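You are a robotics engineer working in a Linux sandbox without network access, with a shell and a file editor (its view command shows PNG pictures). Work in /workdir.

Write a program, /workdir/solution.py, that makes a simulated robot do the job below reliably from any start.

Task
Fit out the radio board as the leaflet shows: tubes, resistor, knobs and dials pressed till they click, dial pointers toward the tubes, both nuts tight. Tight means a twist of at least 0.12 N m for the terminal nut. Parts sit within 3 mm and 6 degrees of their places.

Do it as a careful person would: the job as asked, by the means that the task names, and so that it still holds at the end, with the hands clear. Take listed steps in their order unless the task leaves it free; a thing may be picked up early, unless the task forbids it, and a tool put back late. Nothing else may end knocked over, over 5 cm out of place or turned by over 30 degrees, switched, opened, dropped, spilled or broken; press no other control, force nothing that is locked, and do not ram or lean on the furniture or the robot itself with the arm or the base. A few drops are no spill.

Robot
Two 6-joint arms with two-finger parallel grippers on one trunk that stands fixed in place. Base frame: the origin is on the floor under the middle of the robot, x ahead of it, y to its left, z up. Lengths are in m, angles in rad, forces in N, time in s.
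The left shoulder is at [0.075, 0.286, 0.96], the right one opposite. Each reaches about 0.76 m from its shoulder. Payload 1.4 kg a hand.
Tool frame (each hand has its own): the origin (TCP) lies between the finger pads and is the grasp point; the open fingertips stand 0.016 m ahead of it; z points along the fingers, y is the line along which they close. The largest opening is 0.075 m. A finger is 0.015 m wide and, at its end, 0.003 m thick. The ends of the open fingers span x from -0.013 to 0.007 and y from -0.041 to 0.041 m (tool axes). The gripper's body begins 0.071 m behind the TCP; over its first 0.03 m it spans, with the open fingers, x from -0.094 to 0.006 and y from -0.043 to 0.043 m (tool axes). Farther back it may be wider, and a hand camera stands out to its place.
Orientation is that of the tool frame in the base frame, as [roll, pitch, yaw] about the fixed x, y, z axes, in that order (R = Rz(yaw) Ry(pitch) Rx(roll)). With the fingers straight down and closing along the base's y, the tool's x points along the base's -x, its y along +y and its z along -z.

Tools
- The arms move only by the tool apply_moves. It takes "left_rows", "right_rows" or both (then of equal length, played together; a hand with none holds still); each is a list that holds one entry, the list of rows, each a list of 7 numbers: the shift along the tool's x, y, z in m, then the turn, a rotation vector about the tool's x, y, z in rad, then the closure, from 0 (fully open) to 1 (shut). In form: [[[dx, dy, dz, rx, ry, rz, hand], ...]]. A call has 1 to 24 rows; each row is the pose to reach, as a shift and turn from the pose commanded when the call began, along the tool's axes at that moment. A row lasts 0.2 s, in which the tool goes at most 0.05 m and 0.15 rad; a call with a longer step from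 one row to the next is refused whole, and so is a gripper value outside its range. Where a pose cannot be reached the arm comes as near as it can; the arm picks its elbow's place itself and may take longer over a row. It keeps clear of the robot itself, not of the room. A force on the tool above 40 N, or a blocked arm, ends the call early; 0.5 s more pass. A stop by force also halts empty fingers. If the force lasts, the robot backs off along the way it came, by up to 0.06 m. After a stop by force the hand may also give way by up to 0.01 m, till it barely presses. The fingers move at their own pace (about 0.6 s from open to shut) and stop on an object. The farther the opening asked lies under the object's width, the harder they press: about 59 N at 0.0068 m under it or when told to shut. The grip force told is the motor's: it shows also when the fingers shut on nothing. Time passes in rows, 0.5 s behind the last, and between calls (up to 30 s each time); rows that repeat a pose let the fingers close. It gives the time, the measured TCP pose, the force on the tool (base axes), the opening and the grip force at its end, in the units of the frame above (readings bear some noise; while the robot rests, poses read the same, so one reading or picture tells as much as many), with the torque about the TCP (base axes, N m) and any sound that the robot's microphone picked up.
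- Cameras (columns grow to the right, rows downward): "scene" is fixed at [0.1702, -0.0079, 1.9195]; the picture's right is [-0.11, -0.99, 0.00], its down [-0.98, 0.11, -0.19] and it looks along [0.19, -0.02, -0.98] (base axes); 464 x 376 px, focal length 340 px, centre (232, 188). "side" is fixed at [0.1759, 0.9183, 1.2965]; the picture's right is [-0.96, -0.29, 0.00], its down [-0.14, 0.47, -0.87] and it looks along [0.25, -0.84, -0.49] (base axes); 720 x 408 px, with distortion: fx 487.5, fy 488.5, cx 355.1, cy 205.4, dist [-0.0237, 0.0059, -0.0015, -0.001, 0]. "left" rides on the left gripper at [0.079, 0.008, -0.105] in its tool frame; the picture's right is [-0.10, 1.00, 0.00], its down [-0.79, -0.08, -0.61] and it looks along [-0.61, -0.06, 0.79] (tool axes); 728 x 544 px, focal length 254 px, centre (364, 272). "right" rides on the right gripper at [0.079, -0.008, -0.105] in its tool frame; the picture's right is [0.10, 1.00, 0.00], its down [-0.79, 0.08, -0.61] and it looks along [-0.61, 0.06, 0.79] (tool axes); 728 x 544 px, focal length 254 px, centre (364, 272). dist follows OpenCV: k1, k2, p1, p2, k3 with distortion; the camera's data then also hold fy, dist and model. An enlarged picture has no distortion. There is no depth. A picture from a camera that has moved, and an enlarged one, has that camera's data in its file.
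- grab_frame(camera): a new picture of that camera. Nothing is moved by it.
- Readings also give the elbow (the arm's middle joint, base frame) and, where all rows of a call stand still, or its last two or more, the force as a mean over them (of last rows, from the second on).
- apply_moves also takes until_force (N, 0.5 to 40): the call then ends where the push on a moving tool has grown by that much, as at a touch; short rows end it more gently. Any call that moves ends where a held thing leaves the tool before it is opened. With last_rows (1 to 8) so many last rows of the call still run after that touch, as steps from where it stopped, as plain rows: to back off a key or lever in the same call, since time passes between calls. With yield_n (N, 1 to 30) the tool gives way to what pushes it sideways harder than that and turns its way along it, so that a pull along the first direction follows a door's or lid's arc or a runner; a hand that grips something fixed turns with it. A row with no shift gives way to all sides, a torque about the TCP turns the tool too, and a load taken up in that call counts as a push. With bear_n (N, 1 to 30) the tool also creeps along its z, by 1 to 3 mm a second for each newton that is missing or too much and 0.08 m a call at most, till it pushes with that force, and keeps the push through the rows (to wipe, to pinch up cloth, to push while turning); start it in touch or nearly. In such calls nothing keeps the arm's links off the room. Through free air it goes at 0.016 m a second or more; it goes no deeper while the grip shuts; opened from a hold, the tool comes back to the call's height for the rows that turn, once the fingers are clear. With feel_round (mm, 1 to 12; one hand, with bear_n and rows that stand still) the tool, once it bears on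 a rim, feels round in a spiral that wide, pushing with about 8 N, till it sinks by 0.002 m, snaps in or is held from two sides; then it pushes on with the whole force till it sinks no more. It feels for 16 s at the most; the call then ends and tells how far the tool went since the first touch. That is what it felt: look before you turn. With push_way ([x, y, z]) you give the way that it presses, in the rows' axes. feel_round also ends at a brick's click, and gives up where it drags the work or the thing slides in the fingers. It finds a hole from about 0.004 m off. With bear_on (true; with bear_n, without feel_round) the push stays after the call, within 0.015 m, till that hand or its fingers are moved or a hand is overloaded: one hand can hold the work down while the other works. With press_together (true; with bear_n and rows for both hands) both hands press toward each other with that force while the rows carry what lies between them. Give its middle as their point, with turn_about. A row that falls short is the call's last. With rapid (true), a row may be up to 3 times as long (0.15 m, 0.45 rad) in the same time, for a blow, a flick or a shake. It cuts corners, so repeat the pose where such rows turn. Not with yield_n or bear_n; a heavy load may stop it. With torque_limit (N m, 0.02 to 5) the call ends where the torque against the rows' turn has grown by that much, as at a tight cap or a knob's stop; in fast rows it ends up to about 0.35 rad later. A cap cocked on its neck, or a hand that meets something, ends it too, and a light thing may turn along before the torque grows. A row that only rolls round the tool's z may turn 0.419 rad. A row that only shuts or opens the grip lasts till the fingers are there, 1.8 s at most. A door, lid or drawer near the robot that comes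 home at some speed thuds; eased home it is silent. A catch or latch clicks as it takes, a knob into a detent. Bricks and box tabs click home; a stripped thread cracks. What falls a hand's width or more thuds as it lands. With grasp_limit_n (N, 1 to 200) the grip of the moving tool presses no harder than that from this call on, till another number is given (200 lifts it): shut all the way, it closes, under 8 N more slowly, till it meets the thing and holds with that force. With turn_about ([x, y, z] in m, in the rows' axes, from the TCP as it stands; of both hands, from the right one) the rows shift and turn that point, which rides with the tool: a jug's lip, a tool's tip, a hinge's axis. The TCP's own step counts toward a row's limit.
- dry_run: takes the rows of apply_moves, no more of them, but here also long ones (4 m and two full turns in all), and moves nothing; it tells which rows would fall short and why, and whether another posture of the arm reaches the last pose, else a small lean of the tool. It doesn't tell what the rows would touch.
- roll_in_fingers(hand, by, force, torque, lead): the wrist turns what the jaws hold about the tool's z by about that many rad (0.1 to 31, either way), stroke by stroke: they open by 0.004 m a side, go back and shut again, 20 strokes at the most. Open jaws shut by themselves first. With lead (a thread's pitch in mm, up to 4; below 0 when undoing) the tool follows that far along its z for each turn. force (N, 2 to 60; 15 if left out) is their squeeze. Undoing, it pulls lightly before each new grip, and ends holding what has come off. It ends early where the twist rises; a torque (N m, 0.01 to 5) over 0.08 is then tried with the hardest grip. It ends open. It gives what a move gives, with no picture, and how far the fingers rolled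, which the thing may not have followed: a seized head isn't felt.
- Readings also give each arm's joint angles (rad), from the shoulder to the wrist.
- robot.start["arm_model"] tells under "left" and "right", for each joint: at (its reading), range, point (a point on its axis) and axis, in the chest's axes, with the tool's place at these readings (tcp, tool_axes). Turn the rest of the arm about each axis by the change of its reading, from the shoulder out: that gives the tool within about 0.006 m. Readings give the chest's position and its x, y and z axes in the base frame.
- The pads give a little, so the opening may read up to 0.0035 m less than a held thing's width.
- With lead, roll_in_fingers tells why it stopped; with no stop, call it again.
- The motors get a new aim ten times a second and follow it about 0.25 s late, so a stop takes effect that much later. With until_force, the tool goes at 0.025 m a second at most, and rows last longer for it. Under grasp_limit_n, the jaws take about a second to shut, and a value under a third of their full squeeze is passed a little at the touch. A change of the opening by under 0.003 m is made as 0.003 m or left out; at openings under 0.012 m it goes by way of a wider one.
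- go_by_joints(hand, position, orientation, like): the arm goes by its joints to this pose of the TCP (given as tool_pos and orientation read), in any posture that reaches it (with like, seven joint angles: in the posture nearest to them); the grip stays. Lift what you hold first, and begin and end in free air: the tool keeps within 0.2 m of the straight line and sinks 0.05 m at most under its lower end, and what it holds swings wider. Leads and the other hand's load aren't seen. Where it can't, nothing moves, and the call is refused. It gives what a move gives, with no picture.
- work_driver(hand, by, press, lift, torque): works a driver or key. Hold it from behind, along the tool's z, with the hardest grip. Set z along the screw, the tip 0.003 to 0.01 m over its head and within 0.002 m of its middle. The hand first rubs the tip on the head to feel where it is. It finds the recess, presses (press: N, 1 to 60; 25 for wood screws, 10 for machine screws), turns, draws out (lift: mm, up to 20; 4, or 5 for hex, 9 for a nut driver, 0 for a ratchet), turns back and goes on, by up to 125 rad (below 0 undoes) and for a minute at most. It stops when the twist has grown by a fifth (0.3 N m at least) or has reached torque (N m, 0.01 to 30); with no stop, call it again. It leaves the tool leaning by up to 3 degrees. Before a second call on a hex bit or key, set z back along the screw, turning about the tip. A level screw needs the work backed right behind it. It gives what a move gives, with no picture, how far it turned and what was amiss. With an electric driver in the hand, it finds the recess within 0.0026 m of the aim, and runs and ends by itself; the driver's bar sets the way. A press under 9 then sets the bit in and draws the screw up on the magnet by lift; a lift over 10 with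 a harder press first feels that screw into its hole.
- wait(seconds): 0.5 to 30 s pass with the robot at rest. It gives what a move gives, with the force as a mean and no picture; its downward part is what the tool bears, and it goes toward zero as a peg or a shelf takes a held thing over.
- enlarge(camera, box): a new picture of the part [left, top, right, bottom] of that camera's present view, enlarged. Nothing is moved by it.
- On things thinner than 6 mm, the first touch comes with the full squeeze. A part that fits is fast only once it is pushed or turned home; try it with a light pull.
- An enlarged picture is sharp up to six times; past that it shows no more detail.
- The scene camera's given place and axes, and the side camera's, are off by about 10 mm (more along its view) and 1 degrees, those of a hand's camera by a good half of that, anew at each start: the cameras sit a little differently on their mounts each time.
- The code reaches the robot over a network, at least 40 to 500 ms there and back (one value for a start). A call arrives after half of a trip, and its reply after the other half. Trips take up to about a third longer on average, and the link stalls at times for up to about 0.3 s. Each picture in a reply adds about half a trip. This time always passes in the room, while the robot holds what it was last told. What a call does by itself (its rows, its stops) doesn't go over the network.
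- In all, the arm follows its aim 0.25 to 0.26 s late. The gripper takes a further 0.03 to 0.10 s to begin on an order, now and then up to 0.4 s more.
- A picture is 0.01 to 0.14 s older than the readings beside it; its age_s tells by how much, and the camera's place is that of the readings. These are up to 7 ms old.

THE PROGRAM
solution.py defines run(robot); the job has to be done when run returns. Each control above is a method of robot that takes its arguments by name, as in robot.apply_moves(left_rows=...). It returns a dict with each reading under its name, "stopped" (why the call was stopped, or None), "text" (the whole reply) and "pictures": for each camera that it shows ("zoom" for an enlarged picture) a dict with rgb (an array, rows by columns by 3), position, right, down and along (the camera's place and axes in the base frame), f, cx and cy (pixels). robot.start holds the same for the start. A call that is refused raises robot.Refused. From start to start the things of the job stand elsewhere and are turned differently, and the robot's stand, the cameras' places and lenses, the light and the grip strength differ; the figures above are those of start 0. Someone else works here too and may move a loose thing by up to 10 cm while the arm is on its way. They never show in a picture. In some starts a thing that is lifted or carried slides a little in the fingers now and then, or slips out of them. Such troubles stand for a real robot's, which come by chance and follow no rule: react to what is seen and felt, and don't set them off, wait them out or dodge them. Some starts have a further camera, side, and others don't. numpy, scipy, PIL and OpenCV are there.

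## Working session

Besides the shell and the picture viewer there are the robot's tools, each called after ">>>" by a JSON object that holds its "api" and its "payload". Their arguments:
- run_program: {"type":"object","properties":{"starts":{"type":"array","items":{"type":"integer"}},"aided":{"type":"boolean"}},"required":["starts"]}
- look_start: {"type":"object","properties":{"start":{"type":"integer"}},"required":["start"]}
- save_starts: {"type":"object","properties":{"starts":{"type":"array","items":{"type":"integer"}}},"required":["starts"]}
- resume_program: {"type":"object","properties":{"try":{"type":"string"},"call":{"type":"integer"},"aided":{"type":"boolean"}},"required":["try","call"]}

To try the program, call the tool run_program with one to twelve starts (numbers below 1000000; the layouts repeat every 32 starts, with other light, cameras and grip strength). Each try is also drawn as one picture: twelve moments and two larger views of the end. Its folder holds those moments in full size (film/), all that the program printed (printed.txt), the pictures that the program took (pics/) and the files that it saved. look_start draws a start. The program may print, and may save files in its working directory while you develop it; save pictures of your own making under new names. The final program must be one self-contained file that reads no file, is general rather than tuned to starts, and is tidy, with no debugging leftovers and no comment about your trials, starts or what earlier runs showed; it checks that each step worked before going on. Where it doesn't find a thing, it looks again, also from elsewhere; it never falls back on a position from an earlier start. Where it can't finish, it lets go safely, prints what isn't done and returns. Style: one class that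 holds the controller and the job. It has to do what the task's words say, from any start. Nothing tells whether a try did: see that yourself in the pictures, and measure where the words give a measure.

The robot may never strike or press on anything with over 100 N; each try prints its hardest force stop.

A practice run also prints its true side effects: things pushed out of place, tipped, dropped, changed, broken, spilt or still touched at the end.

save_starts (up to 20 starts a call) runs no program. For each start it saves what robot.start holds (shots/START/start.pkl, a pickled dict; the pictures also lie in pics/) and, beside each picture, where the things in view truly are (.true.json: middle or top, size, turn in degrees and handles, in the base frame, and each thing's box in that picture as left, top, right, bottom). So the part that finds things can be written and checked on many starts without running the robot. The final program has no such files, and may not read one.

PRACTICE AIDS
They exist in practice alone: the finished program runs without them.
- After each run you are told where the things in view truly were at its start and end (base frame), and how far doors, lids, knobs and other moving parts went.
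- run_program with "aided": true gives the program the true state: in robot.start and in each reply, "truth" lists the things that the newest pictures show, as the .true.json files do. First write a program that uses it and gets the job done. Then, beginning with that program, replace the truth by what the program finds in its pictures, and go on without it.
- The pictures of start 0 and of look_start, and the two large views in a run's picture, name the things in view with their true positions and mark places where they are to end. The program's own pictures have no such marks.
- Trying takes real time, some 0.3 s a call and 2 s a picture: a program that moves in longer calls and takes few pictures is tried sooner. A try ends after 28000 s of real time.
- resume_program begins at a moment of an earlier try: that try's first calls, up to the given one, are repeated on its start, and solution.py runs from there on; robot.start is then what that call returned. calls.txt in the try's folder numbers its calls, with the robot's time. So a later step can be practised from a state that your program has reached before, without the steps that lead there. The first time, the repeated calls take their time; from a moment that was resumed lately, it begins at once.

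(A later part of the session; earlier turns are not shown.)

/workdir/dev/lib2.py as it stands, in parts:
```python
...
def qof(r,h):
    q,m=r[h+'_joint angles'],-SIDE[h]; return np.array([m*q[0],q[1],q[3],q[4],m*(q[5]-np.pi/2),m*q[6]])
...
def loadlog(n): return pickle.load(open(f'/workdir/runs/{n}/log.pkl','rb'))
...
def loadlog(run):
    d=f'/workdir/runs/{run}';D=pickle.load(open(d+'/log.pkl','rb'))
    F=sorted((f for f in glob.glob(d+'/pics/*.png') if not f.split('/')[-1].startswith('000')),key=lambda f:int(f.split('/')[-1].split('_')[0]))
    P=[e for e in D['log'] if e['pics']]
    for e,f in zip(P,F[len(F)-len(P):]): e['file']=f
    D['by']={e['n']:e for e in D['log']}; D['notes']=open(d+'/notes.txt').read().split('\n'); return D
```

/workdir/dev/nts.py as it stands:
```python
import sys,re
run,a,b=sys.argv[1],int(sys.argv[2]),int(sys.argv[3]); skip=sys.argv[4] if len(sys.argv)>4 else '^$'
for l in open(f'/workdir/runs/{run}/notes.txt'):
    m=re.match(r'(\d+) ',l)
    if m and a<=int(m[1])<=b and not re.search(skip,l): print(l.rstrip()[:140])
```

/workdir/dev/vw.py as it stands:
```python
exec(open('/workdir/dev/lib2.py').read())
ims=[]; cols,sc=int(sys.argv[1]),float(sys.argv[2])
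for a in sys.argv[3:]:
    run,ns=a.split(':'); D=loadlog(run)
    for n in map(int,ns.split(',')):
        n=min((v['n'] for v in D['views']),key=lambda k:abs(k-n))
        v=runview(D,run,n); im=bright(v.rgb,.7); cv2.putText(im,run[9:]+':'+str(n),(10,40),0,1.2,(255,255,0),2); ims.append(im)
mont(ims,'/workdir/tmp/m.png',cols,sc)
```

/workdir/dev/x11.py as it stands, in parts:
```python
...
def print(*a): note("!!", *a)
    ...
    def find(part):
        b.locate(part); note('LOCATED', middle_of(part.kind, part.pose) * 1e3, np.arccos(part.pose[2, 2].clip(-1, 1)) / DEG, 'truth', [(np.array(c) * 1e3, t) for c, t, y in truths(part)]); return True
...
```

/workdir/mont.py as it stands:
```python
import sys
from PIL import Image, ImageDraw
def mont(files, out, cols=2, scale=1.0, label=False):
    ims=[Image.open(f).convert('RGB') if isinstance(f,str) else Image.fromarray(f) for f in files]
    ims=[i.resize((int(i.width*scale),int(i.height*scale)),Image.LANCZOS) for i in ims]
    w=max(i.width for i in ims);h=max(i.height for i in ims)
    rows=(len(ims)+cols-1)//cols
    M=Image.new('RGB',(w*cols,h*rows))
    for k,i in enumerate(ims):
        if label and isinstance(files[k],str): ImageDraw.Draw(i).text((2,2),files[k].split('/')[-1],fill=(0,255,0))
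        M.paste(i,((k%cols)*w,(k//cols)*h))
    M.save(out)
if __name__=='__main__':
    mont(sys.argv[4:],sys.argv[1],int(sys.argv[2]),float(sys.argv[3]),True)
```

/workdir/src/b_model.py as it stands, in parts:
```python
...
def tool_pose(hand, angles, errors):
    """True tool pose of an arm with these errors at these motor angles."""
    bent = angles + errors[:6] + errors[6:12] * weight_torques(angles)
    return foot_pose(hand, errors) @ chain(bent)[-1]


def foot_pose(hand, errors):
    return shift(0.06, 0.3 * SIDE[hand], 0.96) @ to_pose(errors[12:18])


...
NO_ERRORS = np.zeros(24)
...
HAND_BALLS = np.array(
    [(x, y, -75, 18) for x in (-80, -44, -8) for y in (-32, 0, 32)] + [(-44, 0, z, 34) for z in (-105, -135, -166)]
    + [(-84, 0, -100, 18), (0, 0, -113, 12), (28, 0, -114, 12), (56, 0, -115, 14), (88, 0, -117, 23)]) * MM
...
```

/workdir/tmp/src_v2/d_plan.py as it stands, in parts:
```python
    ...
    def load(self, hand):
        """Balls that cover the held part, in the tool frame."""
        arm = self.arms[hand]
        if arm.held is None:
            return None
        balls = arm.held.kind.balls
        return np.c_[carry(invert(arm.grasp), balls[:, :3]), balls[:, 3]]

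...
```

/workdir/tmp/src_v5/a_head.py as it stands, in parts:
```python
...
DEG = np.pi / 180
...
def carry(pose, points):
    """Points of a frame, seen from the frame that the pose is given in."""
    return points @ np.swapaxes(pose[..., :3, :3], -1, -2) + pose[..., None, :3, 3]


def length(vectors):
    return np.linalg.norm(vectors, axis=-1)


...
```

```bash
cd /workdir && cat tmp/t2.py; python tmp/t2.py 028_start37 218 270 | cut -c1-200
```

```text
exec(open('/workdir/dev/lib2.py').read())
run,a,b=sys.argv[1],int(sys.argv[2]),int(sys.argv[3]); D=loadlog(run)
B=RadioBuilder.__new__(RadioBuilder); B.arms=D['arms']
for e,h,rows in commands(D):
    if a<=e['n']<=b:
        r=e['reply']; q=qof(r,h); c,rad=B.balls(h,q,r[h+'_width']); hgt=c[:,2]-rad-TABLE
        qa=solve_chain(invert(foot_pose(h,NO_ERRORS))@rows[-1])
        print(e['n'],h[0],len(rows),'t %.1f'%r['time_s'],'aim',qa/DEG,'off',(q-qa)/DEG,'F',r[h+'_wrist_force'],'d',(told(r,h)-rows[-1])[:3,3]*1e3,(r['stopped'] or '')[:20])
218 r 1 t 390.7 aim [ -8.06  21.24 136.9   17.84  31.53  86.99] off [ 0.27 -0.16  0.09  0.03  0.17  0.33] F [0.0, 0.9, 0.0] d [-0.07  0.77  0.49] 
219 r 4 t 392.1 aim [ -8.01  14.76 134.86  25.89  31.52  87.07] off [-0.07  0.25  0.25 -0.1   0.   -0.1 ] F [0.7, 0.8, -3.0] d [-2.19  0.11 -1.9 ] 
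221 r 7 t 394.4 aim [ -0.77  11.74 132.74  29.46   4.09   9.32] off [-0.03 -0.17  0.25 -0.36  0.34  0.3 ] F [2.6, -0.3, -0.2] d [ 0.28 -0.85 -0.51] 
223 r 1 t 396.4 aim [ -0.8   11.57 132.98  29.11   4.42   9.63] off [-0.    0.11 -0.06  0.17 -0.    0.06] F [0.5, 0.2, 0.0] d [ 0.07 -0.05 -0.33] 
224 r 7 t 398.4 aim [  0.15 -17.02 114.29  82.76  -0.2   -0.2 ] off [-0.04  0.34  0.19 -0.08  0.21  0.09] F [0.2, -0.4, -1.5] d [-0.64 -0.62 -1.56] 
226 l 18 t 399.6 aim [ 27.1   66.91  45.25  23.07  16.22 -70.73] off [-21.43 -17.69  14.56  64.25 -16.75 124.64] F [-3.7, 0.1, -0.6] d [-252.01 -148.7    27.89] 
228 l 9 t 402.2 aim [ 14.12  57.78  53.38  56.55 -23.49 -97.55] off [  5.76 -37.96  43.22 -20.85  27.32 152.66] F [3.2, 0.9, 0.5] d [-116.38   15.3    96.55] 
230 l 5 t 404.0 aim [   9.89   70.52   37.14   45.11  -36.85 -112.83] off [ 15.04 -53.5   72.87 -10.61  60.44 156.04] F [0.7, 0.1, 0.0] d [-264.85  -54.23   43.51] 
232 l 10 t 414.8 aim [ 30.86  56.    59.13  56.8   -0.61 -89.68] off [-22.67  -3.52 -16.62   8.29 -19.4  125.09] F [11.6, 1.5, 2.4] d [ 35.91 -75.53 119.33] 
234 l 4 t 416.4 aim [  15.78   57.13   61.24   61.    -22.66 -114.93] off [  5.13 -30.6   30.38 -37.    22.13 156.35] F [8.0, 3.4, 1.0] d [-20.99  44.   126.96] 
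236 l 4 t 417.9 aim [  14.86   44.64   84.53   26.1   -24.86 -101.62] off [  7.95 -13.02  -8.33  26.9   36.77 150.83] F [-3.5, -3.5, 0.4] d [-88.97   8.77 105.24] 
238 l 22 t 427.4 aim [ -0.15 -17.02 114.89  82.76   0.2    0.2 ] off [ 26.56  57.64 -84.07   5.02   0.82  97.37] F [4.4, 0.9, 3.2] d [278.99 257.61  73.89] 
239 r 7 t 429.5 aim [  5.1   -1.33 137.46  27.08  21.19  21.28] off [-0.17 -0.05 -0.35  0.3  -0.09 -0.08] F [3.9, 1.3, 0.6] d [ 0.82 -0.66  1.59] 
241 r 13 t 433.0 aim [ 20.8    2.78 134.87  36.7   48.52 110.13] off [-0.18 -0.2   0.   -0.2  -0.44 -0.52] F [2.6, 0.9, -1.0] d [ 0.1   0.21 -0.17] 
243 r 24 t 438.6 aim [-13.02  17.75 115.23  48.18 -11.24 -40.28] off [ 0.13 -0.27  0.27 -0.28  0.36  0.17] F [-1.8, 0.7, -0.1] d [ 0.2  -0.62  0.33] 
244 r 3 t 439.8 aim [-17.67  26.3  114.6   43.25 -13.52 -47.84] off [ 0.25 -0.4   0.28  0.12  0.3   0.23] F [-2.3, 1.5, 1.0] d [-1.65  1.    0.93] 
246 r 9 t 449.8 aim [  7.12   1.44 119.02  59.61   9.2  -71.88] off [-0.02  0.45 -0.42 -0.19 -0.31  0.26] F [2.3, -0.2, 0.6] d [ 2.45  1.13 -0.6 ] 
248 r 20 t 454.6 aim [  8.24  10.84 102.14  63.83  11.37  47.19] off [-0.16 -0.36  0.36 -0.23 -0.24 -0.09] F [3.1, 0.6, 0.8] d [-0.36 -0.38  0.31] 
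250 r 10 t 457.4 aim [ -7.49 -47.1  144.43  40.22  10.03  -8.4 ] off [ 0.21  0.4  -0.22  0.06  0.3   0.2 ] F [2.9, 3.0, 2.9] d [ 0.3  -0.12  0.15] 
252 r 11 t 459.5 aim [-23.73   0.03 143.03  21.55   7.11  36.6 ] off [ 15.54 -44.95   1.36  17.87   2.99 -43.07] F [-0.6, 0.1, 0.1] d [-26.2   30.74 137.03] 
254 r 6 t 460.5 aim [  7.72  -3.57 148.68   6.6   32.06  56.12] off [-15.92 -41.35  -4.29  32.82 -21.97 -62.59] F [-0.2, 0.0, -0.2] d [-86.7  -44.24 119.44] 
256 r 1 t 461.5 aim [  7.75  -4.62 149.6   13.58  34.98  58.27] off [-20.47 -42.08  -4.59  25.84 -21.79 -69.55] F [-2.1, -2.4, -1.8] d [-68.81 -59.74 130.14] 
258 r 5 t 470.7 aim [-11.88  10.53 135.3   24.45  19.24  60.99] off [ -3.42 -26.52  -5.41  17.55   4.26 -54.11] F [-4.5, 0.9, -3.3] d [-41.82 -50.08 136.26] 
260 r 13 t 473.4 aim [  0.15 -17.02 114.29  82.76  -0.2   -0.2 ] off [ -4.05  -1.09  -9.21   4.73  22.1  -21.8 ] F [-1.1, -0.6, -1.3] d [  5.46 -88.72  57.94] 
262 r 16 t 477.6 aim [ -2.73  54.59  65.56  22.43 -17.17 -79.  ] off [  1.81  -3.19  -8.15  14.98  10.07 -25.68] F [11.2, -0.6, 2.1] d [ 2.9  -9.51 64.09] 
264 r 1 t 481.1 aim [ -2.73  54.59  65.56  22.43 -17.17 -79.  ] off [  1.64  -3.08  -7.47  14.58   9.79 -25.68] F [-2.2, 0.5, -1.0] d [  1.9  -11.11  59.89] 
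265 r 14 t 484.5 aim [-4.68 59.4  64.13 14.76  0.56 -0.95] off [  0.96  -4.8   -5.34   5.86   5.06 -27.13] F [-13.1, 1.8, -0.8] d [ 14.7  -25.22  77.58] 
267 r 5 t 486.3 aim [-0.86 58.13 65.59 14.41  2.26  1.09] off [  0.35  -5.65   0.41   2.49   4.91 -27.62] F [3.8, 0.1, -0.1] d [  2.53 -31.31  55.18] 
269 r 2 t 487.4 aim [ 0.55 58.11 64.91 15.17  2.87  1.84] off [  0.42  -6.08   2.7    0.76   5.45 -27.16] F [4.3, -0.8, -1.2] d [ -1.77 -30.53  49.41] 
```

```bash
cd /workdir && cat dev/lib2.py | head -60; cat > tmp/t3.py <<'E'
exec(open('/workdir/dev/lib2.py').read())
run,a,b=sys.argv[1],int(sys.argv[2]),int(sys.argv[3]); D=loadlog(run)
for e in D['log']:
    if a<=e['n']<=b and e['name'] not in('enlarge','grab_frame'):
        t=e['reply']['text']; 
        print(e['n'],e['name'],[k for k in e['kw']], '|', [l for l in t.split('\n') if not any(l.startswith(p) for p in ('left_','right_','chest','time_s'))])
E
python tmp/t3.py 028_start37 195 262 | cut -c1-600
```

```text
import glob
exec(''.join(open(f).read() for f in sorted(glob.glob('/workdir/src/[a-y]_*.py')))); exec(open('/workdir/dev/tap.py').read())
def qof(r,h):
    q,m=r[h+'_joint angles'],-SIDE[h]; return np.array([m*q[0],q[1],q[3],q[4],m*(q[5]-np.pi/2),m*q[6]])
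def told(r,h):
    T=shift(*r[h+'_tool_pos']); T[:3,:3]=Rotation.from_euler('xyz',r[h+'_orientation']).as_matrix(); return T
def commands(D):
    cmd={}
    for e in D['log']:
        r,kw=e['reply'],e['kw']
        if e['name']=='go_by_joints':
            T=shift(*kw['position']); T[:3,:3]=Rotation.from_euler('xyz',kw['orientation']).as_matrix(); cmd[kw['hand']]=T
        if e['name']=='apply_moves':
            h='left' if 'left_rows' in kw else 'right'
            rows=cmd[h]@to_pose(np.array(kw[h+'_rows'][0])[:,:6]); cmd[h]=rows[-1]
            yield e,h,rows
def loadlog(n): return pickle.load(open(f'/workdir/runs/{n}/log.pkl','rb'))
import json,sys
from PIL import Image
sys.path.insert(0,'/workdir')
from mont import mont
def runview(D,run,n,mask=False):
    r=[v for v in D['views'] if v['n']==n][0]; e=[e for e in D['log'] if e['n']==n][0]; p=list(e['pics'].values())[0]
    im=np.array(Image.open(e['file']).convert('RGB')); T=tool_pose(r['hand'],r['angles'],r['errors'])
    v=SimpleNamespace(smoothed={},hand=r['hand'],angles=r['angles'],n=n,tool=T,grasp=r.get('grasp'),width=r['width'],pose=r['pose'].copy(),focal=p['f'],centre=np.array([p['cx'],p['cy']]),image=np.sqrt(im.astype(np.float32)/255+.01),clear=np.zeros(im.shape[:2],np.uint8),rgb=im,rec=r)
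    v.clear[3:-3,3:-3]=255
    if mask:
        for c in finger_corners(r['width'])+[BODY]: hide(v,carry(T,c))
    return v
def draw(v,E,pose,im=None,col=(0,255,0),r=6):
    if im is None: im=v.rgb.copy()
    for u in project(v,carry(pose,E[:,:3])): cv2.circle(im,tuple((u*8).clip(-1e5,1e5).astype(int).tolist()),r,col,-1,cv2.LINE_AA,3)
    return im
def bright(im,g=.6): return (255*(im/255.)**g).astype(np.uint8)
def nextgrasp(D,n): return [v for v in D['views'] if v['n']>n][0]['grasp']
def loadlog(run):
    d=f'/workdir/runs/{run}';D=pickle.load(open(d+'/log.pkl','rb'))
    F=sorted((f for f in glob.glob(d+'/pics/*.png') if not f.split('/')[-1].startswith('000')),key=lambda f:int(f.split('/')[-1].split('_')[0]))
    P=[e for e in D['log'] if e['pics']]
    for e,f in zip(P,F[len(F)-len(P):]): e['file']=f
    D['by']={e['n']:e for e in D['log']}; D['notes']=open(d+'/notes.txt').read().split('\n'); return D
195 apply_moves ['left_rows'] | ["left hand out of reach, approached as far as the arm can: row 1 (row 1: the arm would meet the robot's body; short by 0.016 m and 0.07 rad)", "left joints allow a turn about the tool's z of: [2.094, 0.0]"]
197 apply_moves ['left_rows'] | ['left hand out of reach, approached as far as the arm can: row 9 (row 9: joint 4 at its end (1 is at the shoulder); short by 0.023 m and 0.052 rad)', "left joints allow a turn about the tool's z of: [1.047, 0.0]"]
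198 apply_moves ['right_rows'] | ["right joints allow a turn about the tool's z of: [2.967, -1.222]"]
200 apply_moves ['right_rows'] | ["right joints allow a turn about the tool's z of: [2.967, -1.222]"]
202 apply_moves ['right_rows'] | ["right joints allow a turn about the tool's z of: [1.92, -1.92]"]
203 apply_moves ['left_rows'] | ["left joints allow a turn about the tool's z of: [1.571, -2.443]"]
205 apply_moves ['left_rows'] | ["left joints allow a turn about the tool's z of: [1.047, 0.0]"]
207 apply_moves ['right_rows'] | ["right joints allow a turn about the tool's z of: [2.793, -1.396]"]
209 apply_moves ['right_rows'] | ["right joints allow a turn about the tool's z of: [2.793, -1.396]"]
210 apply_moves ['right_rows'] | ["right joints allow a turn about the tool's z of: [0.349, -3.84]"]
212 apply_moves ['right_rows'] | ["right joints allow a turn about the tool's z of: [0.349, -3.84]"]
214 apply_moves ['right_rows'] | ["right joints allow a turn about the tool's z of: [0.524, -3.84]"]
216 apply_moves ['right_rows'] | ["right joints allow a turn about the tool's z of: [0.524, -3.84]"]
218 apply_moves ['right_rows'] | ["right joints allow a turn about the tool's z of: [0.524, -3.84]"]
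219 apply_moves ['right_rows'] | ["right joints allow a turn about the tool's z of: [0.524, -3.84]"]
221 apply_moves ['right_rows', 'rapid'] | ["right joints allow a turn about the tool's z of: [1.92, -2.269]"]
222 go_by_joints ['hand', 'position', 'orientation'] | []
223 apply_moves ['right_rows'] | ["right joints allow a turn about the tool's z of: [1.92, -2.269]"]
224 apply_moves ['right_rows'] | ["right joints allow a turn about the tool's z of: [1.92, -1.92]"]
226 apply_moves ['left_rows'] | ['left hand out of reach, approached as far as the arm can: row 2 (row 2: joint 4 at its end (1 is at the shoulder); short by 0.021 m and 0.07 rad)', "left joints allow a turn about the tool's z of: [1.047, 0.0]"]
228 apply_moves ['left_rows'] | ["left joints allow a turn about the tool's z of: [1.047, -3.142]"]
230 apply_moves ['left_rows'] | ["left joints allow a turn about the tool's z of: [1.222, -2.967]"]
232 apply_moves ['left_rows'] | ["left joints allow a turn about the tool's z of: [1.396, -2.793]"]
234 apply_moves ['left_rows'] | ["left joints allow a turn about the tool's z of: [1.222, -2.793]"]
236 apply_moves ['left_rows'] | ["left joints allow a turn about the tool's z of: [1.047, -2.967]"]
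238 apply_moves ['left_rows'] | ['left hand out of reach, approached as far as the arm can: row 9 (row 9: joint 4 at its end (1 is at the shoulder); short by 0.009 m and 0.035 rad)', "left joints allow a turn about the tool's z of: [0.349, 0.0]"]
239 apply_moves ['right_rows'] | ["right joints allow a turn about the tool's z of: [1.745, -2.618]"]
241 apply_moves ['right_rows'] | ["right joints allow a turn about the tool's z of: [0.0, -4.189]"]
243 apply_moves ['right_rows'] | ["right joints allow a turn about the tool's z of: [2.967, -1.396]"]
244 apply_moves ['right_rows'] | ["right joints allow a turn about the tool's z of: [2.967, -1.222]"]
246 apply_moves ['right_rows'] | ["right joints allow a turn about the tool's z of: [3.491, -0.698]"]
248 apply_moves ['right_rows'] | ["right joints allow a turn about the tool's z of: [1.222, -2.967]"]
250 apply_moves ['right_rows'] | ["right joints allow a turn about the tool's z of: [0.0, -2.094]"]
252 apply_moves ['right_rows'] | ["right hand out of reach, approached as far as the arm can: row 2 (row 2: the arm would meet the robot's body; short by 0.009 m and 0.07 rad)", "right joints allow a turn about the tool's z of: [0.0, -2.094]"]
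254 apply_moves ['right_rows'] | ["right hand out of reach, approached as far as the arm can: row 1 (row 1: the arm would meet the robot's body; short by 0.009 m and 0.052 rad)", "right joints allow a turn about the tool's z of: [0.0, -2.094]"]
256 apply_moves ['right_rows'] | ["right joints allow a turn about the tool's z of: [0.0, -2.094]"]
258 apply_moves ['right_rows'] | ["right joints allow a turn about the tool's z of: [2.094, -2.269]"]
260 apply_moves ['right_rows'] | ['right hand out of reach, approached as far as the arm can: row 8 (row 8: joint 4 at its end (1 is at the shoulder); short by 0.01 m and 0.052 rad)', "right joints allow a turn about the tool's z of: [2.443, -0.175]"]
262 apply_moves ['right_rows'] | ["right joints allow a turn about the tool's z of: [0.873, -0.175]"]
```

```bash
cd /workdir && cat > tmp/t4.py <<'E'
exec(open('/workdir/dev/lib2.py').read())
import re
for d in sorted(glob.glob('/workdir/runs/02[2-8]_start*')):
    try: D=pickle.load(open(d+'/log.pkl','rb'))
    except Exception as e: continue
    seen=set()
    for e in D['log']:
        t=e['reply'].get('text','')
        for l in t.split('\n'):
            if 'out of reach' in l or 'short by' in l:
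                h='left' if l.startswith('left') else 'right'
                if h in seen: continue
                seen.add(h); q=qof(e['reply'],h)
                print(d.split('/')[-1],e['n'],h,q/DEG,np.array(e['reply'][h+'_tool_pos']),l[l.find('('):][:90])
    kinds=set()
E
python tmp/t4.py
```

```text
028_start37 191 left [-15.3   -5.9  140.78  45.61  11.91   8.31] [0.21 0.23 0.85] (row 13: the arm would meet the robot's body; short by 0.008 m and 0.157 rad)
028_start37 252 right [ -8.19 -44.92 144.39  39.42  10.1   -6.47] [ 0.26 -0.36  0.96] (row 2: the arm would meet the robot's body; short by 0.009 m and 0.07 rad)
028_start43 160 right [ -7.39  -8.08 141.29  46.52   9.29  -6.42] [ 0.21 -0.35  0.86] (row 12: the arm would meet the robot's body; short by 0.001 m and 0.052 rad)
```

```bash
cd /workdir && cat > tmp/t5.py <<'E'
exec(open('/workdir/dev/lib2.py').read())
import re,collections
C=collections.Counter(); Q=[]
for d in sorted(glob.glob('/workdir/runs/02[2-8]_start*')):
    try: D=pickle.load(open(d+'/log.pkl','rb'))
    except Exception as e: continue
    for e in D['log']:
        t=e['reply'].get('text','')
        for l in t.split('\n'):
            if not any(l.startswith(p) for p in ('left_','right_','chest','time_s')):
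                C[re.sub(r'[-\d.]+','#',re.sub('left|right','H',l))[:170]]+=1
for k,v in C.most_common(40): print(v,k)
print([k for k in D['log'][30]['reply']])
E
python tmp/t5.py
```

```text
17158 H joints allow a turn about the tool's z of: [#, #]
8156 stops so far: #
7966 # times; it has an f, cx and cy of its own
552 stops so far: #, the hardest at # N
200 taken
148 heard: snap
81 stopped in row # (H hand): the arm was blocked; the commanded pose is now the measured one
53 H hand out of reach, approached as far as the arm can: row # (row #: joint # at its end (# is at the shoulder); short by # m and # rad)
10 stopped in row # (H hand): the held thing H the tool; the commanded pose is now the measured one
10 heard: thud
9 stopped in row # (H hand): the force on the tool passed its limit at # N (the readings are from after the stop); the commanded pose is now the measured one
8 H hand out of reach, approached as far as the arm can: row # (row #: the arm would meet the robot's body; short by # m and # rad)
6 the H forearm leant on something, up to # N
3 H hand out of reach, approached as far as the arm can: row # (row #: the arm is stretched; short by # m and # rad)
2 H hand out of reach, approached as far as the arm can: row # (row #: the arm can't take that pose from this posture; short by # m and # rad)
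1 stopped in row # (H hand): the torque grew by the amount asked; the commanded pose is now the measured one
1 heard: pop
1 stopped in row # (H hand): the arm was blocked (hand on something outside); the commanded pose is now the measured one
1 H hand out of reach, approached as far as the arm can: row # (row #: joint #, # at its end (# is at the shoulder); short by # m and # rad)
1 heard: thud, thud
['stopped', 'text', '1.65 times; it has an f, cx and cy of its own', 'truth']
```

```bash
cd /workdir && cat > tmp/t6.py <<'E'
exec(open('/workdir/dev/lib2.py').read())
import re
R=[]
def cam(h,q):
    T=tool_pose(h,q,NO_ERRORS); c=carry(T,HAND_BALLS[:,:3]); rel=c-foot_pose(h,NO_ERRORS)[:3,3]
    k=length(rel).argmin(-1); return rel[k],length(rel).min()-HAND_BALLS[k,3]
for d in sorted(glob.glob('/workdir/runs/02[2-8]_start*')):
    try: D=pickle.load(open(d+'/log.pkl','rb'))
    except Exception as e: continue
    for e in D['log']:
        t=e['reply'].get('text','')
        if e['name']=='apply_moves':
            h='left' if 'left_rows' in e['kw'] else 'right'; q=qof(e['reply'],h); rel,dd=cam(h,q)
            if 'body' in t: print('BODY',d[-11:],e['n'],h,q/DEG,rel*1e3,dd*1e3)
            else: R.append((dd,d[-11:],e['n'],h,q/DEG,rel*1e3))
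        for l in t.split('\n'):
            if 'leant' in l or 'pop' in l or 'outside' in l or 'passed its limit' in l: print(d[-11:],e['n'],l[:130])
R.sort(key=first_of)
for r in R[:25]: print('%.0f'%(r[0]*1e3),*r[1:])
E
python tmp/t6.py
```

```text
/025_start6 327 stopped in row 20 (left hand): the force on the tool passed its limit at 40 N (the readings are from after the stop); the commande
/025_start6 366 stopped in row 1 (left hand): the force on the tool passed its limit at 40 N (the readings are from after the stop); the commanded
/025_start6 388 stopped in row 2 (left hand): the force on the tool passed its limit at 40 N (the readings are from after the stop); the commanded
/025_start9 155 heard: pop
027_start11 959 stopped in row 3 (right hand): the arm was blocked (hand on something outside); the commanded pose is now the measured one
027_start11 1342 stopped in row 3 (right hand): the force on the tool passed its limit at 40 N (the readings are from after the stop); the commande
027_start11 1357 stopped in row 1 (right hand): the force on the tool passed its limit at 40 N (the readings are from after the stop); the commande
027_start11 1368 stopped in row 3 (right hand): the force on the tool passed its limit at 40 N (the readings are from after the stop); the commande
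027_start11 1405 stopped in row 3 (right hand): the force on the tool passed its limit at 40 N (the readings are from after the stop); the commande
BODY 028_start37 191 left [-15.3   -5.9  140.78  45.61  11.91   8.31] [ 76.65 -12.16   7.19] 54.937414716141895
BODY 028_start37 193 left [-15.41  -5.9  140.78  45.61  11.91   8.31] [ 76.62 -12.31   7.19] 54.93741471614188
BODY 028_start37 195 left [-15.41  -5.9  140.78  45.61  11.91   8.31] [ 76.62 -12.31   7.19] 54.93741471614188
BODY 028_start37 252 right [ -8.19 -44.92 144.39  39.42  10.1   -6.47] [ 61.18 -32.34  29.23] 52.12325991325705
BODY 028_start37 254 right [ -8.19 -44.92 144.39  39.42  10.1   -6.47] [ 61.18 -32.34  29.23] 52.12325991325705
028_start37 494 the left forearm leant on something, up to 11 N
028_start37 495 the left forearm leant on something, up to 8 N
028_start37 497 the left forearm leant on something, up to 7 N
028_start37 499 the left forearm leant on something, up to 7 N
028_start37 501 the left forearm leant on something, up to 7 N
028_start37 502 the left forearm leant on something, up to 7 N
028_start37 526 stopped in row 3 (right hand): the force on the tool passed its limit at 40 N (the readings are from after the stop); the commande
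BODY 028_start43 160 right [ -7.39  -8.08 141.29  46.52   9.29  -6.42] [ 68.43 -31.59  16.48] 54.14786290150992
BODY 028_start43 161 right [ -7.39  -8.08 141.29  46.52   9.18  -6.42] [ 68.44 -31.49  16.44] 54.111483569061484
BODY 028_start43 163 right [ -7.39  -8.08 141.29  46.52   9.18  -6.42] [ 68.44 -31.49  16.44] 54.111483569061484
028_start43 169 stopped in row 10 (right hand): the force on the tool passed its limit at 40 N (the readings are from after the stop); the command
52 028_start37 250 right [ -7.28 -46.7  144.21  40.28  10.32  -8.19] [ 57.91 -34.96  32.49]
55 028_start37 256 right [-12.72 -46.7  145.02  39.42  13.19 -11.29] [ 51.74 -49.    32.01]
78 /027_start3 667 left [-15.93 -24.98 143.53  40.62  16.49  26.87] [99.85 16.45  3.89]
87 028_start43 377 right [  3.9    4.93 145.3   32.72  -1.48  23.32] [ 85.24  59.44 -35.4 ]
88 /025_start6 405 left [ 24.01 -23.32 139.92  49.1   11.91  33.8 ] [56.28 92.6  26.17]
98 027_start16 183 left [ 34.72  20.23 134.19  43.32  26.12  -8.71] [115.94  32.11 -11.88]
98 028_start35 398 left [-12.78 -24.81 150.8   32.49  -2.88 -37.47] [ 72.47 -96.14 -12.63]
99 028_start43 338 right [ 12.72  -6.88 145.59  29.91   6.77  26.3 ] [ 90.67  74.04 -33.05]
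108 028_start43 165 right [-23.38  15.01 131.89  45.49  13.88 -14.9 ] [ 95.52 -90.06  -1.18]
111 028_start37 258 right [-15.3  -15.99 129.89  42.    23.5    6.88] [121.34 -38.55  41.29]
112 028_start43 152 right [ 37.18   4.41 136.99  29.79   1.5   -7.91] [115.02  62.85 -32.21]
117 /027_start3 328 left [-11.92 -15.3  153.09  44.29 -27.63 -98.2 ] [127.29  12.27 -42.29]
118 /027_start3 334 left [ -3.61  -4.01 161.98  20.11 -27.63 -88.81] [151.27  -9.4  -15.46]
119 /027_start5 633 right [-20.51 -15.01 142.61  52.43 -11.79 -58.73] [129.28 -43.25 -13.2 ]
119 /027_start3 297 left [ 23.09  -4.93 128.29  53.8   -1.79  24.01] [89.24 98.07 50.99]
120 /027_start3 307 left [ 24.29  -8.19 149.43  48.7   31.1  107.6 ] [130.29  16.16 -41.71]
120 /027_start3 332 left [ -3.38  -7.91 160.31  24.58 -27.8  -88.81] [153.98  -8.96  -2.01]
121 /027_start3 306 left [ 20.    -9.63 149.03  48.41  27.32 102.9 ] [132.83  10.5  -39.38]
122 /027_start3 293 left [-24.41  -3.5  127.6   62.51  -5.28 -32.49] [  77.32 -107.63   59.89]
123 027_start16 191 left [ 34.61  23.72 138.83  35.12  28.52 -29.11] [144.77   2.75 -21.59]
124 /027_start3 319 left [ -0.   -20.23 133.79  63.83  -5.8  -49.22] [137.14   2.9   37.31]
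124 028_start35 195 left [ 56.21  11.92 126.51  52.48  44.68  34.32] [ 65.14 130.15 -23.  ]
125 027_start16 184 left [ 39.59  25.61 133.21  42.11  26.   -22.69] [143.52  31.26 -14.86]
125 027_start16 186 left [ 36.5   28.71 137.68  33.    27.49 -26.53] [142.17  11.83 -38.62]
126 /027_start3 309 left [ 16.21  -3.61 153.72  38.67  30.7  106.11] [130.5  -33.61 -50.57]
```

```bash
cd /workdir && grep -n "==\|DROP\|LOCATED" runs/028_start34/notes.txt | cut -c1-150; cat runs/028_start34/printed.txt | head -20
```

```text
26:69 == coil
49:100 == can t 210.80 cpu 40.23
60:119 DROP can [558.3 23.0 858.9] None None
64:132 LOCATED [666.9 -19.7 764.2] 90.04 truth (([663.0 -13.0 764.0] 90) ([449.0 266.0 773.0] 0))
65:133 == nut t 285.30 cpu 48.84
75:147 DROP nut [492.4 79.9 801.8] None None
79:160 LOCATED [605.4 -28.4 746.5] 0.03 truth (([603.0 -20.0 746.0] 0))
80:161 == knob t 346.20 cpu 57.82
95:185 DROP knob [487.9 -203.1 855.8] None None
99:198 LOCATED [624.6 -243.1 748.5] 179.99 truth (([677.0 -206.0 750.0] 0) ([622.0 -234.0 750.0] 180))
100:199 == dial t 412.40 cpu 66.99
111:215 DROP dial [321.7 -141.9 819.5] None None
115:227 LOCATED [296.2 -164.8 751.8] 0.19 truth (([612.0 -188.0 752.0] 0) ([297.0 -162.0 752.0] 0))
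116:228 == green coil t 460.00 cpu 76.96
127:244 DROP green coil [500.9 -108.9 871.0] None None
131:257 LOCATED [477.9 -216.5 779.9] 89.70 truth (([478.0 -208.0 779.0] 90))
132:258 == silvered tube t 516.30 cpu 88.34
152:291 DROP silvered tube [656.2 384.7 858.9] None None
157:307 LOCATED [740.4 202.9 762.0] 132.02 truth (([764.0 231.0 757.0] 87) ([718.0 427.0 758.0] 86) ([357.0 405.0 758.0] 86) ([361.0 252.0 758.0] 86))
158:308 == amber tube t 626.20 cpu 104.12
169:322 DROP amber tube [444.4 457.4 786.2] None None
174:336 LOCATED [459.2 422.0 770.8] 122.46 truth (([465.0 431.0 757.0] 87))
175:337 == resistor t 679.90 cpu 116.79
185:351 DROP resistor [420.4 -279.8 799.8] None None
189:363 LOCATED [429.0 -301.3 744.2] 90.01 truth ()
190:364 == fit can t 722.30
234:419 == fit knob t 810.60
knob: it is no longer where it was
knob: it does not go into its place
Traceback (most recent call last):
  File "solution.py", line 2220, in run
    builtins.print('troubles', sum('!!' in n for n in NOTES), 'bugs', sum('BUG' in n for n in NOTES))
    ^^^^^^^^
NameError: name 'builtins' is not defined. Did you forget to import 'builtins'?
```

```bash
cd /workdir && python dev/nts.py 028_start34 419 999 'board|held' ; python dev/nts.py 028_start34 291 336 'board|held|see'
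```

```text
419 == fit knob t 810.60
422 examine right (0.95 0.95) inf [0.9 5.9 0.3]
422 plan l:(0 99.00) r:(1588 1.20) direct (inf left)
422 detour (19.66 right) 1.09
422 grasp right lean 43 to 46 cam 43 tilt -0
425   see 0.96 45.00 [-0.1 -2.1 -4.0] [0.0 0.0 0.0]
427   see 0.96 15.00 [0.1 2.0 0.6] [0.0 -0.8 0.0]
429   see 0.91 0.00 [-0.1 0.4 0.0] [0.0 -0.9 0.0]
430 gripped 23.80
432 destination 17.95
439 down 104.67 lean 32 to -112 cam -32 tilt -4
441 changes ([468.4 -400.6 765.0] [621.3 -235.3 765.0] [692.2 -616.6 765.0])
448 identify [468.4 -400.6 765.0] 0.93 ([471.5 -398.6 752.7] 90.06)
450 examine right (0.94 0.95) inf [1.1 0.6 -0.1]
450 plan l:(0 99.00) r:(1764 0.21) direct (inf left)
450 detour (5.67 right) 1.09
450 grasp right lean 30 to -121 cam -30 tilt 1
453   see 0.79 45.00 [2.8 2.0 2.0] [0.0 0.0 0.0]
455   see 0.67 15.00 [0.8 -1.6 -1.6] [0.0 0.0 0.0]
457   see 0.61 0.00 [0.7 0.0 0.0] [0.0 -0.9 0.0]
458 gripped 23.80
460 destination 4.89
467 down 19.18 lean 45 to -22 cam 45 tilt -2
469 changes ([517.4 -355.4 765.0] [468.0 -401.7 765.0])
475 identify [517.4 -355.4 765.0] 0.88 ([525.8 -354.0 749.0] 179.99)
477 examine right (0.92 0.92) inf [-0.3 1.7 0.0]
477 plan l:(0 99.00) r:(1623 1.01) direct (inf left)
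477 detour (19.09 right) 1.11
477 grasp right lean 48 to 54 cam 48 tilt -0
480   see 0.95 45.00 [-3.0 -0.9 1.7] [0.0 0.0 0.0]
482   see 0.94 15.00 [-0.4 -0.2 -0.7] [0.0 -0.8 0.0]
484   see 0.88 0.00 [0.2 1.1 0.7] [0.0 -0.8 0.0]
485 gripped 23.80
487 destination 17.00
494 down 101.24 lean 31 to -97 cam -31 tilt -1
496 changes ([492.6 -419.1 765.0] [514.8 -357.6 765.0] [824.0 -633.7 765.0])
502 identify [492.6 -419.1 765.0] 0.70 ([500.4 -417.6 752.3] 90.02)
504 examine right (0.94 0.95) inf [0.7 0.4 -0.0]
504 plan l:(0 99.00) r:(1728 0.24) direct (3.71 right)
504 grasp right lean 32 to -103 cam -32 tilt 2
508   see 0.71 45.00 [2.7 3.3 1.9] [0.0 0.0 0.0]
510   see 0.78 15.00 [2.2 -2.8 -2.8] [0.0 0.4 0.0]
512   see 0.74 0.00 [1.4 -0.1 -1.1] [0.0 -1.1 0.0]
514   see 0.67 0.00 [0.2 0.7 -0.4] [0.8 -0.9 -0.3]
515 gripped 23.80
517 destination 1.20
517 insert lean 59 to -34 cam 59 tilt 0
522  align [0.3 -2.4 -1.6] [-0.0 -0.0 -0.0]
524  align [0.3 -0.0 0.7] [0.3 -0.1 0.0]
527  probe [1.6 4.7 12.9] (1.90 2.60 3.70) (None None)
530  align [1.9 6.3 2.1] [-0.5 7.5 0.0]
532  align [0.1 -1.0 -0.1] [0.2 -0.0 0.0]
535  probe [-1.1 -2.6 12.7] (-0.50 -0.30 6.60) (None None)
538  align [0.7 -1.3 -0.5] [0.4 0.1 -0.0]
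540  align [-1.2 -0.8 -0.0] [-0.1 0.1 0.0]
542  align [0.5 -1.2 -0.7] [0.1 0.0 -0.0]
544  align [0.5 -1.0 0.2] [-0.0 0.1 0.0]
546  align [-0.4 0.8 0.3] [-0.3 -0.1 -0.0]
549  probe [-0.8 0.4 12.3] (-1.70 -0.90 8.70) (None None)
552  align [-0.5 1.8 0.6] [-0.2 -0.1 -0.0]
554  align [0.4 0.7 -1.2] [-0.1 0.1 0.0]
557  probe [-0.2 -2.1 12.6] (-3.60 -2.70 7.40) (None None)
560  align [-0.3 -1.0 -0.5] [0.3 -0.1 0.0]
562  align [0.1 -0.7 0.0] [-0.4 -0.0 -0.0]
565  probe [-0.2 -0.1 12.4] (-0.40 1.10 7.50) (None None)
568  align [-0.6 -0.5 -0.6] [-0.3 -0.0 -0.0]
571  probe [0.1 -1.2 12.4] (-2.90 -2.90 5.40) (None None)
574  align [0.1 -0.7 0.4] [-0.2 -0.0 -0.0]
577  probe [0.1 -1.2 12.5] (-1.00 -0.70 7.40) (None None)
579 destination 4.36
586 down 11.67 lean 39 to -29 cam 39 tilt -1
291 DROP silvered tube [656.2 384.7 858.9] None None
295 changes ([716.5 205.7 765.0] [786.4 231.3 765.0] [498.6 212.6 765.0] [710.6 251.6 765.0])
302 identify [716.5 205.7 765.0] 0.51 ([736.4 204.3 761.9] 132.08)
304 examine left (0.59 0.34) inf [4.5 -1.7 0.1]
307 examine left (0.48 0.28) inf [-0.4 0.4 0.0]
307 LOCATED [740.4 202.9 762.0] 132.02 truth (([764.0 231.0 757.0] 87) ([718.0 427.0 758.0] 86) ([357.0 405.0 758.0] 86) ([361.0 252.0 758.0
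308 == amber tube t 626.20 cpu 104.12
311 examine left (0.82 0.49) inf [-0.4 1.5 0.1]
311 plan l:(2127 0.09) r:(0 99.00) direct (inf left)
311 detour (0.93 left) 0.00
311 grasp left lean 11 to 39 cam 11 tilt -1
319 gripped 36.70
321 destination 0.47
322 DROP amber tube [444.4 457.4 786.2] None None
326 changes ([502.2 430.4 765.0] [439.0 410.8 765.0] [541.1 412.4 765.0] [398.5 409.8 765.0])
332 identify [439.0 410.8 765.0] 0.50 ([451.9 416.4 770.8] 122.46)
334 examine left (0.51 0.40) inf [8.7 6.1 0.0]
336 examine left (0.54 0.41) inf [-1.4 -0.4 -0.1]
336 LOCATED [459.2 422.0 770.8] 122.46 truth (([465.0 431.0 757.0] 87))
```

```bash
cd /workdir && python dev/nts.py 028_start45 60 999 'board|held|sight'; echo; cat runs/028_start45/printed.txt | head -5
```

```text
66 found green coil ([490.6 -344.1 768.0])
66 found red coil ([606.9 -413.0 768.1])
66 found blue coil ([525.8 -202.5 768.1])
66 found amber tube ([496.5 268.9 758.0])
66 found can ([476.1 397.6 772.6] [394.9 319.6 772.7])
66 found dial ([480.2 527.6 752.0] [369.2 10.1 751.9])
66 found silvered tube ([703.9 151.5 758.0] [608.0 547.2 758.0] [786.0 390.7 758.1] [473.8 494.3 790.0])
66 found knob ([659.9 303.6 749.7] [430.3 712.6 749.7])
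66 found nut ([763.3 -395.8 746.5] [429.6 -455.2 746.5])
66 found resistor ([574.9 -358.6 745.0])
68 == coil
70 examine right (0.70) 3.10 [2.0 0.8 2.1]
70 plan l:(0 99.00) r:(1308 0.00) direct (0.84 right)
70 grasp right lean 55 to 25 cam 55 tilt -0
73   see 0.81 45.00 [0.5 -0.3 -2.0] [0.0 0.0 0.0]
75   see 0.81 15.00 [-1.5 0.1 0.2] [0.0 -1.0 0.0]
77   see 0.80 0.00 [-0.4 0.6 -0.5] [0.0 -1.7 0.0]
78 gripped 28.80
82 pins [-1.2 -2.7 -1.0 -0.5 0.4 0.0] 0.84 15.54 0.00
82 destination 0.16
82 insert lean 55 to 3 cam 55 tilt -1
86  align [2.2 -4.1 -5.6] [0.5 0.6 -0.7]
88  align [0.6 -1.6 -0.1] [0.7 0.2 0.3]
90  align [1.1 -0.3 -1.0] [0.0 0.2 0.1]
92  align [-0.7 0.8 0.5] [-0.2 -0.4 0.2]
94  align [-0.1 -0.1 1.5] [0.1 -0.0 -0.3]
97  probe [0.8 -1.7 0.6] (0.70 -0.10 3.50) (None None)
102 seated [-0.1 -1.4 1.0 0.6 0.1 0.2] 0.71
103 == dial t 218.80 cpu 69.64
106 examine left (0.34) inf [4.5 -9.3 0.1]
108 examine left (0.29) inf [4.9 -10.1 0.1]
110 changes ()
117 identify [480.2 527.6 765.0] 0.46 ([484.7 516.3 756.4] 115.99)
123 found dial ([485.7 533.4 752.0])
129 identify [485.7 533.4 752.0] 0.48 ([472.3 519.9 757.2] 116.00)
158 found dial ([483.1 552.3 752.0])
165 identify [483.1 552.3 752.0] 0.51 ([486.0 549.3 757.9] 49.65)
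167 examine left (0.37 0.42) inf [-10.8 -30.9 -0.1]
169 examine left (0.39 0.40) inf [0.1 -0.3 -0.0]
198 found dial ([612.4 581.4 752.0])
206 identify [612.4 581.4 752.0] 0.38 ([610.4 554.6 785.9] 98.38)
235 found dial ([483.5 552.5 752.0])
242 identify [483.5 552.5 752.0] 0.48 ([487.4 543.9 756.3] 52.75)
244 changes ()
251 identify [483.5 552.5 765.0] 0.46 ([485.0 551.8 758.8] 93.39)
258 found dial ([737.8 90.6 752.0])
265 identify [737.8 90.6 752.0] 0.29 ([715.9 104.2 775.6] 108.19)
295 found dial ([820.7 419.4 752.0])
303 identify [820.7 419.4 752.0] 0.23 ([815.2 395.4 758.2] 116.04)
332 found dial ([467.9 731.2 752.0])
339 identify [467.9 731.2 752.0] 0.36 ([461.5 711.0 757.8] 115.97)
369 found dial ([611.6 581.6 752.0])
376 identify [611.6 581.6 752.0] 0.38 ([598.1 557.8 782.7] 74.39)
378 changes ()
384 identify [611.6 581.6 765.0] 0.40 ([612.2 561.0 783.5] 123.71)
391 found dial ()
420 found dial ([820.1 417.3 752.0])
428 identify [820.1 417.3 752.0] 0.27 ([810.6 412.5 757.4] 116.00)
457 found dial ([764.0 121.5 752.0])
465 identify [764.0 121.5 752.0] 0.36 ([775.7 128.1 761.9] 133.93)
494 found dial ([468.5 730.7 752.0])
501 identify [468.5 730.7 752.0] 0.49 ([462.3 712.4 748.9] 131.84)

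dial: it is not to be found
dial: it is not to be found
dial: it is not to be found
Traceback (most recent call last):
```

```bash
cd /workdir && grep -n "==\|DROP\|LOCATED" runs/028_start35/notes.txt | cut -c1-170; grep -n "found" runs/028_start35/notes.txt | cut -c1-170;  head -5 runs/028_start35/printed.txt
```

```text
26:73 == coil
55:106 == dial t 214.50 cpu 35.53
67:125 DROP dial [402.5 -93.4 842.2] None None
71:137 LOCATED [473.5 -148.4 788.3] 36.78 truth (([473.0 -151.0 788.0] 37) ([398.0 -322.0 752.0] 0))
72:138 == nut t 265.20 cpu 42.88
82:152 DROP nut [394.8 200.7 845.8] None None
86:165 LOCATED [498.9 85.2 747.9] 0.03 truth (([318.0 -296.0 746.0] 0))
87:166 == can t 320.10 cpu 51.50
97:180 DROP can [367.8 182.5 889.9] None None
106:224 LOCATED [283.2 299.3 763.8] 90.23 truth (([287.0 296.0 764.0] 90) ([236.0 178.0 773.0] 0))
107:225 == knob t 455.10 cpu 90.95
118:241 DROP knob [377.8 30.2 851.5] None None
122:254 LOCATED [418.6 -81.1 774.4] 10.62 truth (([420.0 -84.0 774.0] 0) ([634.0 -400.0 750.0] 0))
123:255 == red coil t 510.10 cpu 99.26
136:275 DROP red coil [394.1 31.7 861.2] None thud
140:288 LOCATED [339.8 46.4 780.8] 90.21 truth (([340.0 45.0 779.0] 90))
141:289 == resistor t 575.10 cpu 112.16
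153:307 DROP resistor [397.0 -165.6 818.3] None None
157:320 LOCATED [455.0 -196.4 745.2] 90.06 truth ()
158:321 == amber tube t 628.40 cpu 121.03
168:335 DROP amber tube [506.3 50.3 854.8] None None
177:385 LOCATED [537.7 129.1 758.8] 86.00 truth (([539.0 124.0 758.0] 87))
178:386 == silvered tube t 794.50 cpu 164.38
16:71 found green coil ([284.4 -439.4 768.2])
17:71 found red coil ([501.2 -463.8 768.1])
18:71 found blue coil ([346.1 -459.1 768.2])
19:71 found amber tube ([563.7 167.5 758.1])
20:71 found can ([304.4 326.0 772.6] [233.3 183.0 772.6])
21:71 found dial ([398.8 -316.6 751.9] [625.0 -284.2 752.0])
22:71 found silvered tube ([476.4 346.7 790.0] [584.5 411.5 758.1] [302.0 469.9 758.1] [213.5 311.2 790.0])
23:71 found knob ([433.1 -439.5 749.7] [637.2 -394.5 749.8])
24:71 found nut ([588.4 -201.3 746.5] [318.6 -291.8 746.5])
25:71 found resistor ([570.9 -396.5 745.0])
103:216 found can ([305.4 312.7 773.0])
174:377 found amber tube ([535.2 129.7 758.1])
184:412 found silvered tube ()
185:441 found silvered tube ([461.7 337.9 785.0])
187:478 found silvered tube ([439.8 254.7 758.2])
189:514 found silvered tube ([441.0 255.4 758.2])
silvered tube: it is not to be found
Traceback (most recent call last):
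```

```bash
cd /workdir && ls shots/13; python - <<'E'
import json
for s in (13,3):
    t=json.load(open(f'/workdir/shots/{s}/pics/000_scene.true.json'))
    th=t['things'] if isinstance(t,dict) else t
    for x in th:
        print(s,x['name'],x.get('centre'),x.get('tilt'))
E
python dev/nts.py 028_start35 386 999 'board|held|sight'; python dev/vw.py 3 0.6 028_start45:106,108,113,115,117,165 
```

```text
pics
start.pkl
13 radio board [0.534, 0.033, 0.762] 0
13 green coil [0.487, -0.344, 0.768] 0
13 red coil [0.601, -0.411, 0.768] 0
13 blue coil [0.521, -0.2, 0.768] 0
13 copper shield can [0.393, 0.322, 0.773] 0
13 copper shield can [0.473, 0.398, 0.773] 0
13 silvered amplifier tube [0.607, 0.547, 0.758] 86
13 silvered amplifier tube [0.477, 0.518, 0.758] 86
13 silvered amplifier tube [0.699, 0.15, 0.758] 86
13 amber detector tube [0.493, 0.27, 0.758] 86
13 silvered amplifier tube [0.781, 0.39, 0.758] 86
13 tuning dial [0.366, 0.011, 0.752] 0
13 tuning dial [0.391, -0.353, 0.752] 0
13 rheostat knob [0.527, -0.289, 0.75] 0
13 rheostat knob [0.476, -0.399, 0.75] 0
13 terminal nut [0.426, -0.454, 0.746] 0
3 radio board [0.387, 0.015, 0.762] 0
3 green coil [0.283, -0.442, 0.768] 0
3 red coil [0.499, -0.469, 0.768] 0
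3 blue coil [0.344, -0.462, 0.768] 0
3 copper shield can [0.31, 0.321, 0.773] 0
3 copper shield can [0.238, 0.18, 0.773] 0
3 silvered amplifier tube [0.589, 0.403, 0.758] 86
3 silvered amplifier tube [0.463, 0.328, 0.79] 0
3 silvered amplifier tube [0.31, 0.465, 0.758] 86
3 amber detector tube [0.566, 0.159, 0.758] 86
3 silvered amplifier tube [0.202, 0.306, 0.757] 80
3 tuning dial [0.622, -0.29, 0.752] 0
3 tuning dial [0.398, -0.322, 0.752] 0
3 rheostat knob [0.431, -0.444, 0.75] 0
3 rheostat knob [0.634, -0.4, 0.75] 0
3 terminal nut [0.318, -0.296, 0.746] 0
386 == silvered tube t 794.50 cpu 164.38
389 examine left (0.32) inf [0.7 -21.6 0.0]
391 examine left (0.29) inf [-2.8 1.3 0.0]
393 changes ([293.4 306.6 765.0])
399 identify [293.4 306.6 765.0] 0.46 ([273.6 303.3 826.1] 64.60)
405 identify [476.4 346.7 765.0] 0.48 ([457.6 338.3 814.6] 178.66)
412 found silvered tube ()
441 found silvered tube ([461.7 337.9 785.0])
449 identify [461.7 337.9 785.0] 0.48 ([456.4 336.5 807.5] 167.43)
478 found silvered tube ([439.8 254.7 758.2])
485 identify [439.8 254.7 758.2] 0.41 ([446.5 249.1 806.5] 152.93)
514 found silvered tube ([441.0 255.4 758.2])
521 identify [441.0 255.4 758.2] 0.43 ([431.2 245.8 791.7] 120.66)
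```

```bash
cd /workdir && ls -t dev | head -40; ls runs | tr '\n' ' '; grep -l "search_parts\|spot_parts" dev/*.py
```

```text
d2.py
d1.py
x11.py
s1.py
vw.py
nts.py
tr.py
full.py
tap.py
lib2.py
lg.py
p8.py
p5.py
p12.py
p10.py
p13.py
p11.py
p9.py
p7.py
p6.py
p4.py
p3.py
p2.py
p1.py
refine.py
x10.py
x9.py
x8.py
x7.py
x6.py
env0.py
sv.py
x5.py
x4.py
x3.py
x2.py
lib.py
x1.py
c2.py
c1.py
002_start0 004_start0 005_start0 006_start0 006_start6 006_start7 007_start0 008_start0 009_start0 010_start0 011_start0 012_start0 012_start1 012_start2 012_start3 012_start4 012_start5 012_start6 012_start7 012_start8 012_start9 013_start10 013_start11 013_start12 013_start13 013_start14 013_start15 013_start16 013_start17 013_start18 013_start19 014_start0 015_start0 016_start0 017_start0 018_start0 019_start0 020_start0 021_start0 022_start0 023_start0 024_start0 025_start0 025_start6 025_start7 025_start9 026_start4 026_start9 027_start1 027_start10 027_start11 027_start12 027_start13 027_start14 027_start16 027_start19 027_start2 027_start3 027_start5 027_start8 028_start32 028_start33 028_start34 028_start35 028_start36 028_start37 028_start40 028_start42 028_start43 028_start45 028_start46 028_start48 
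```

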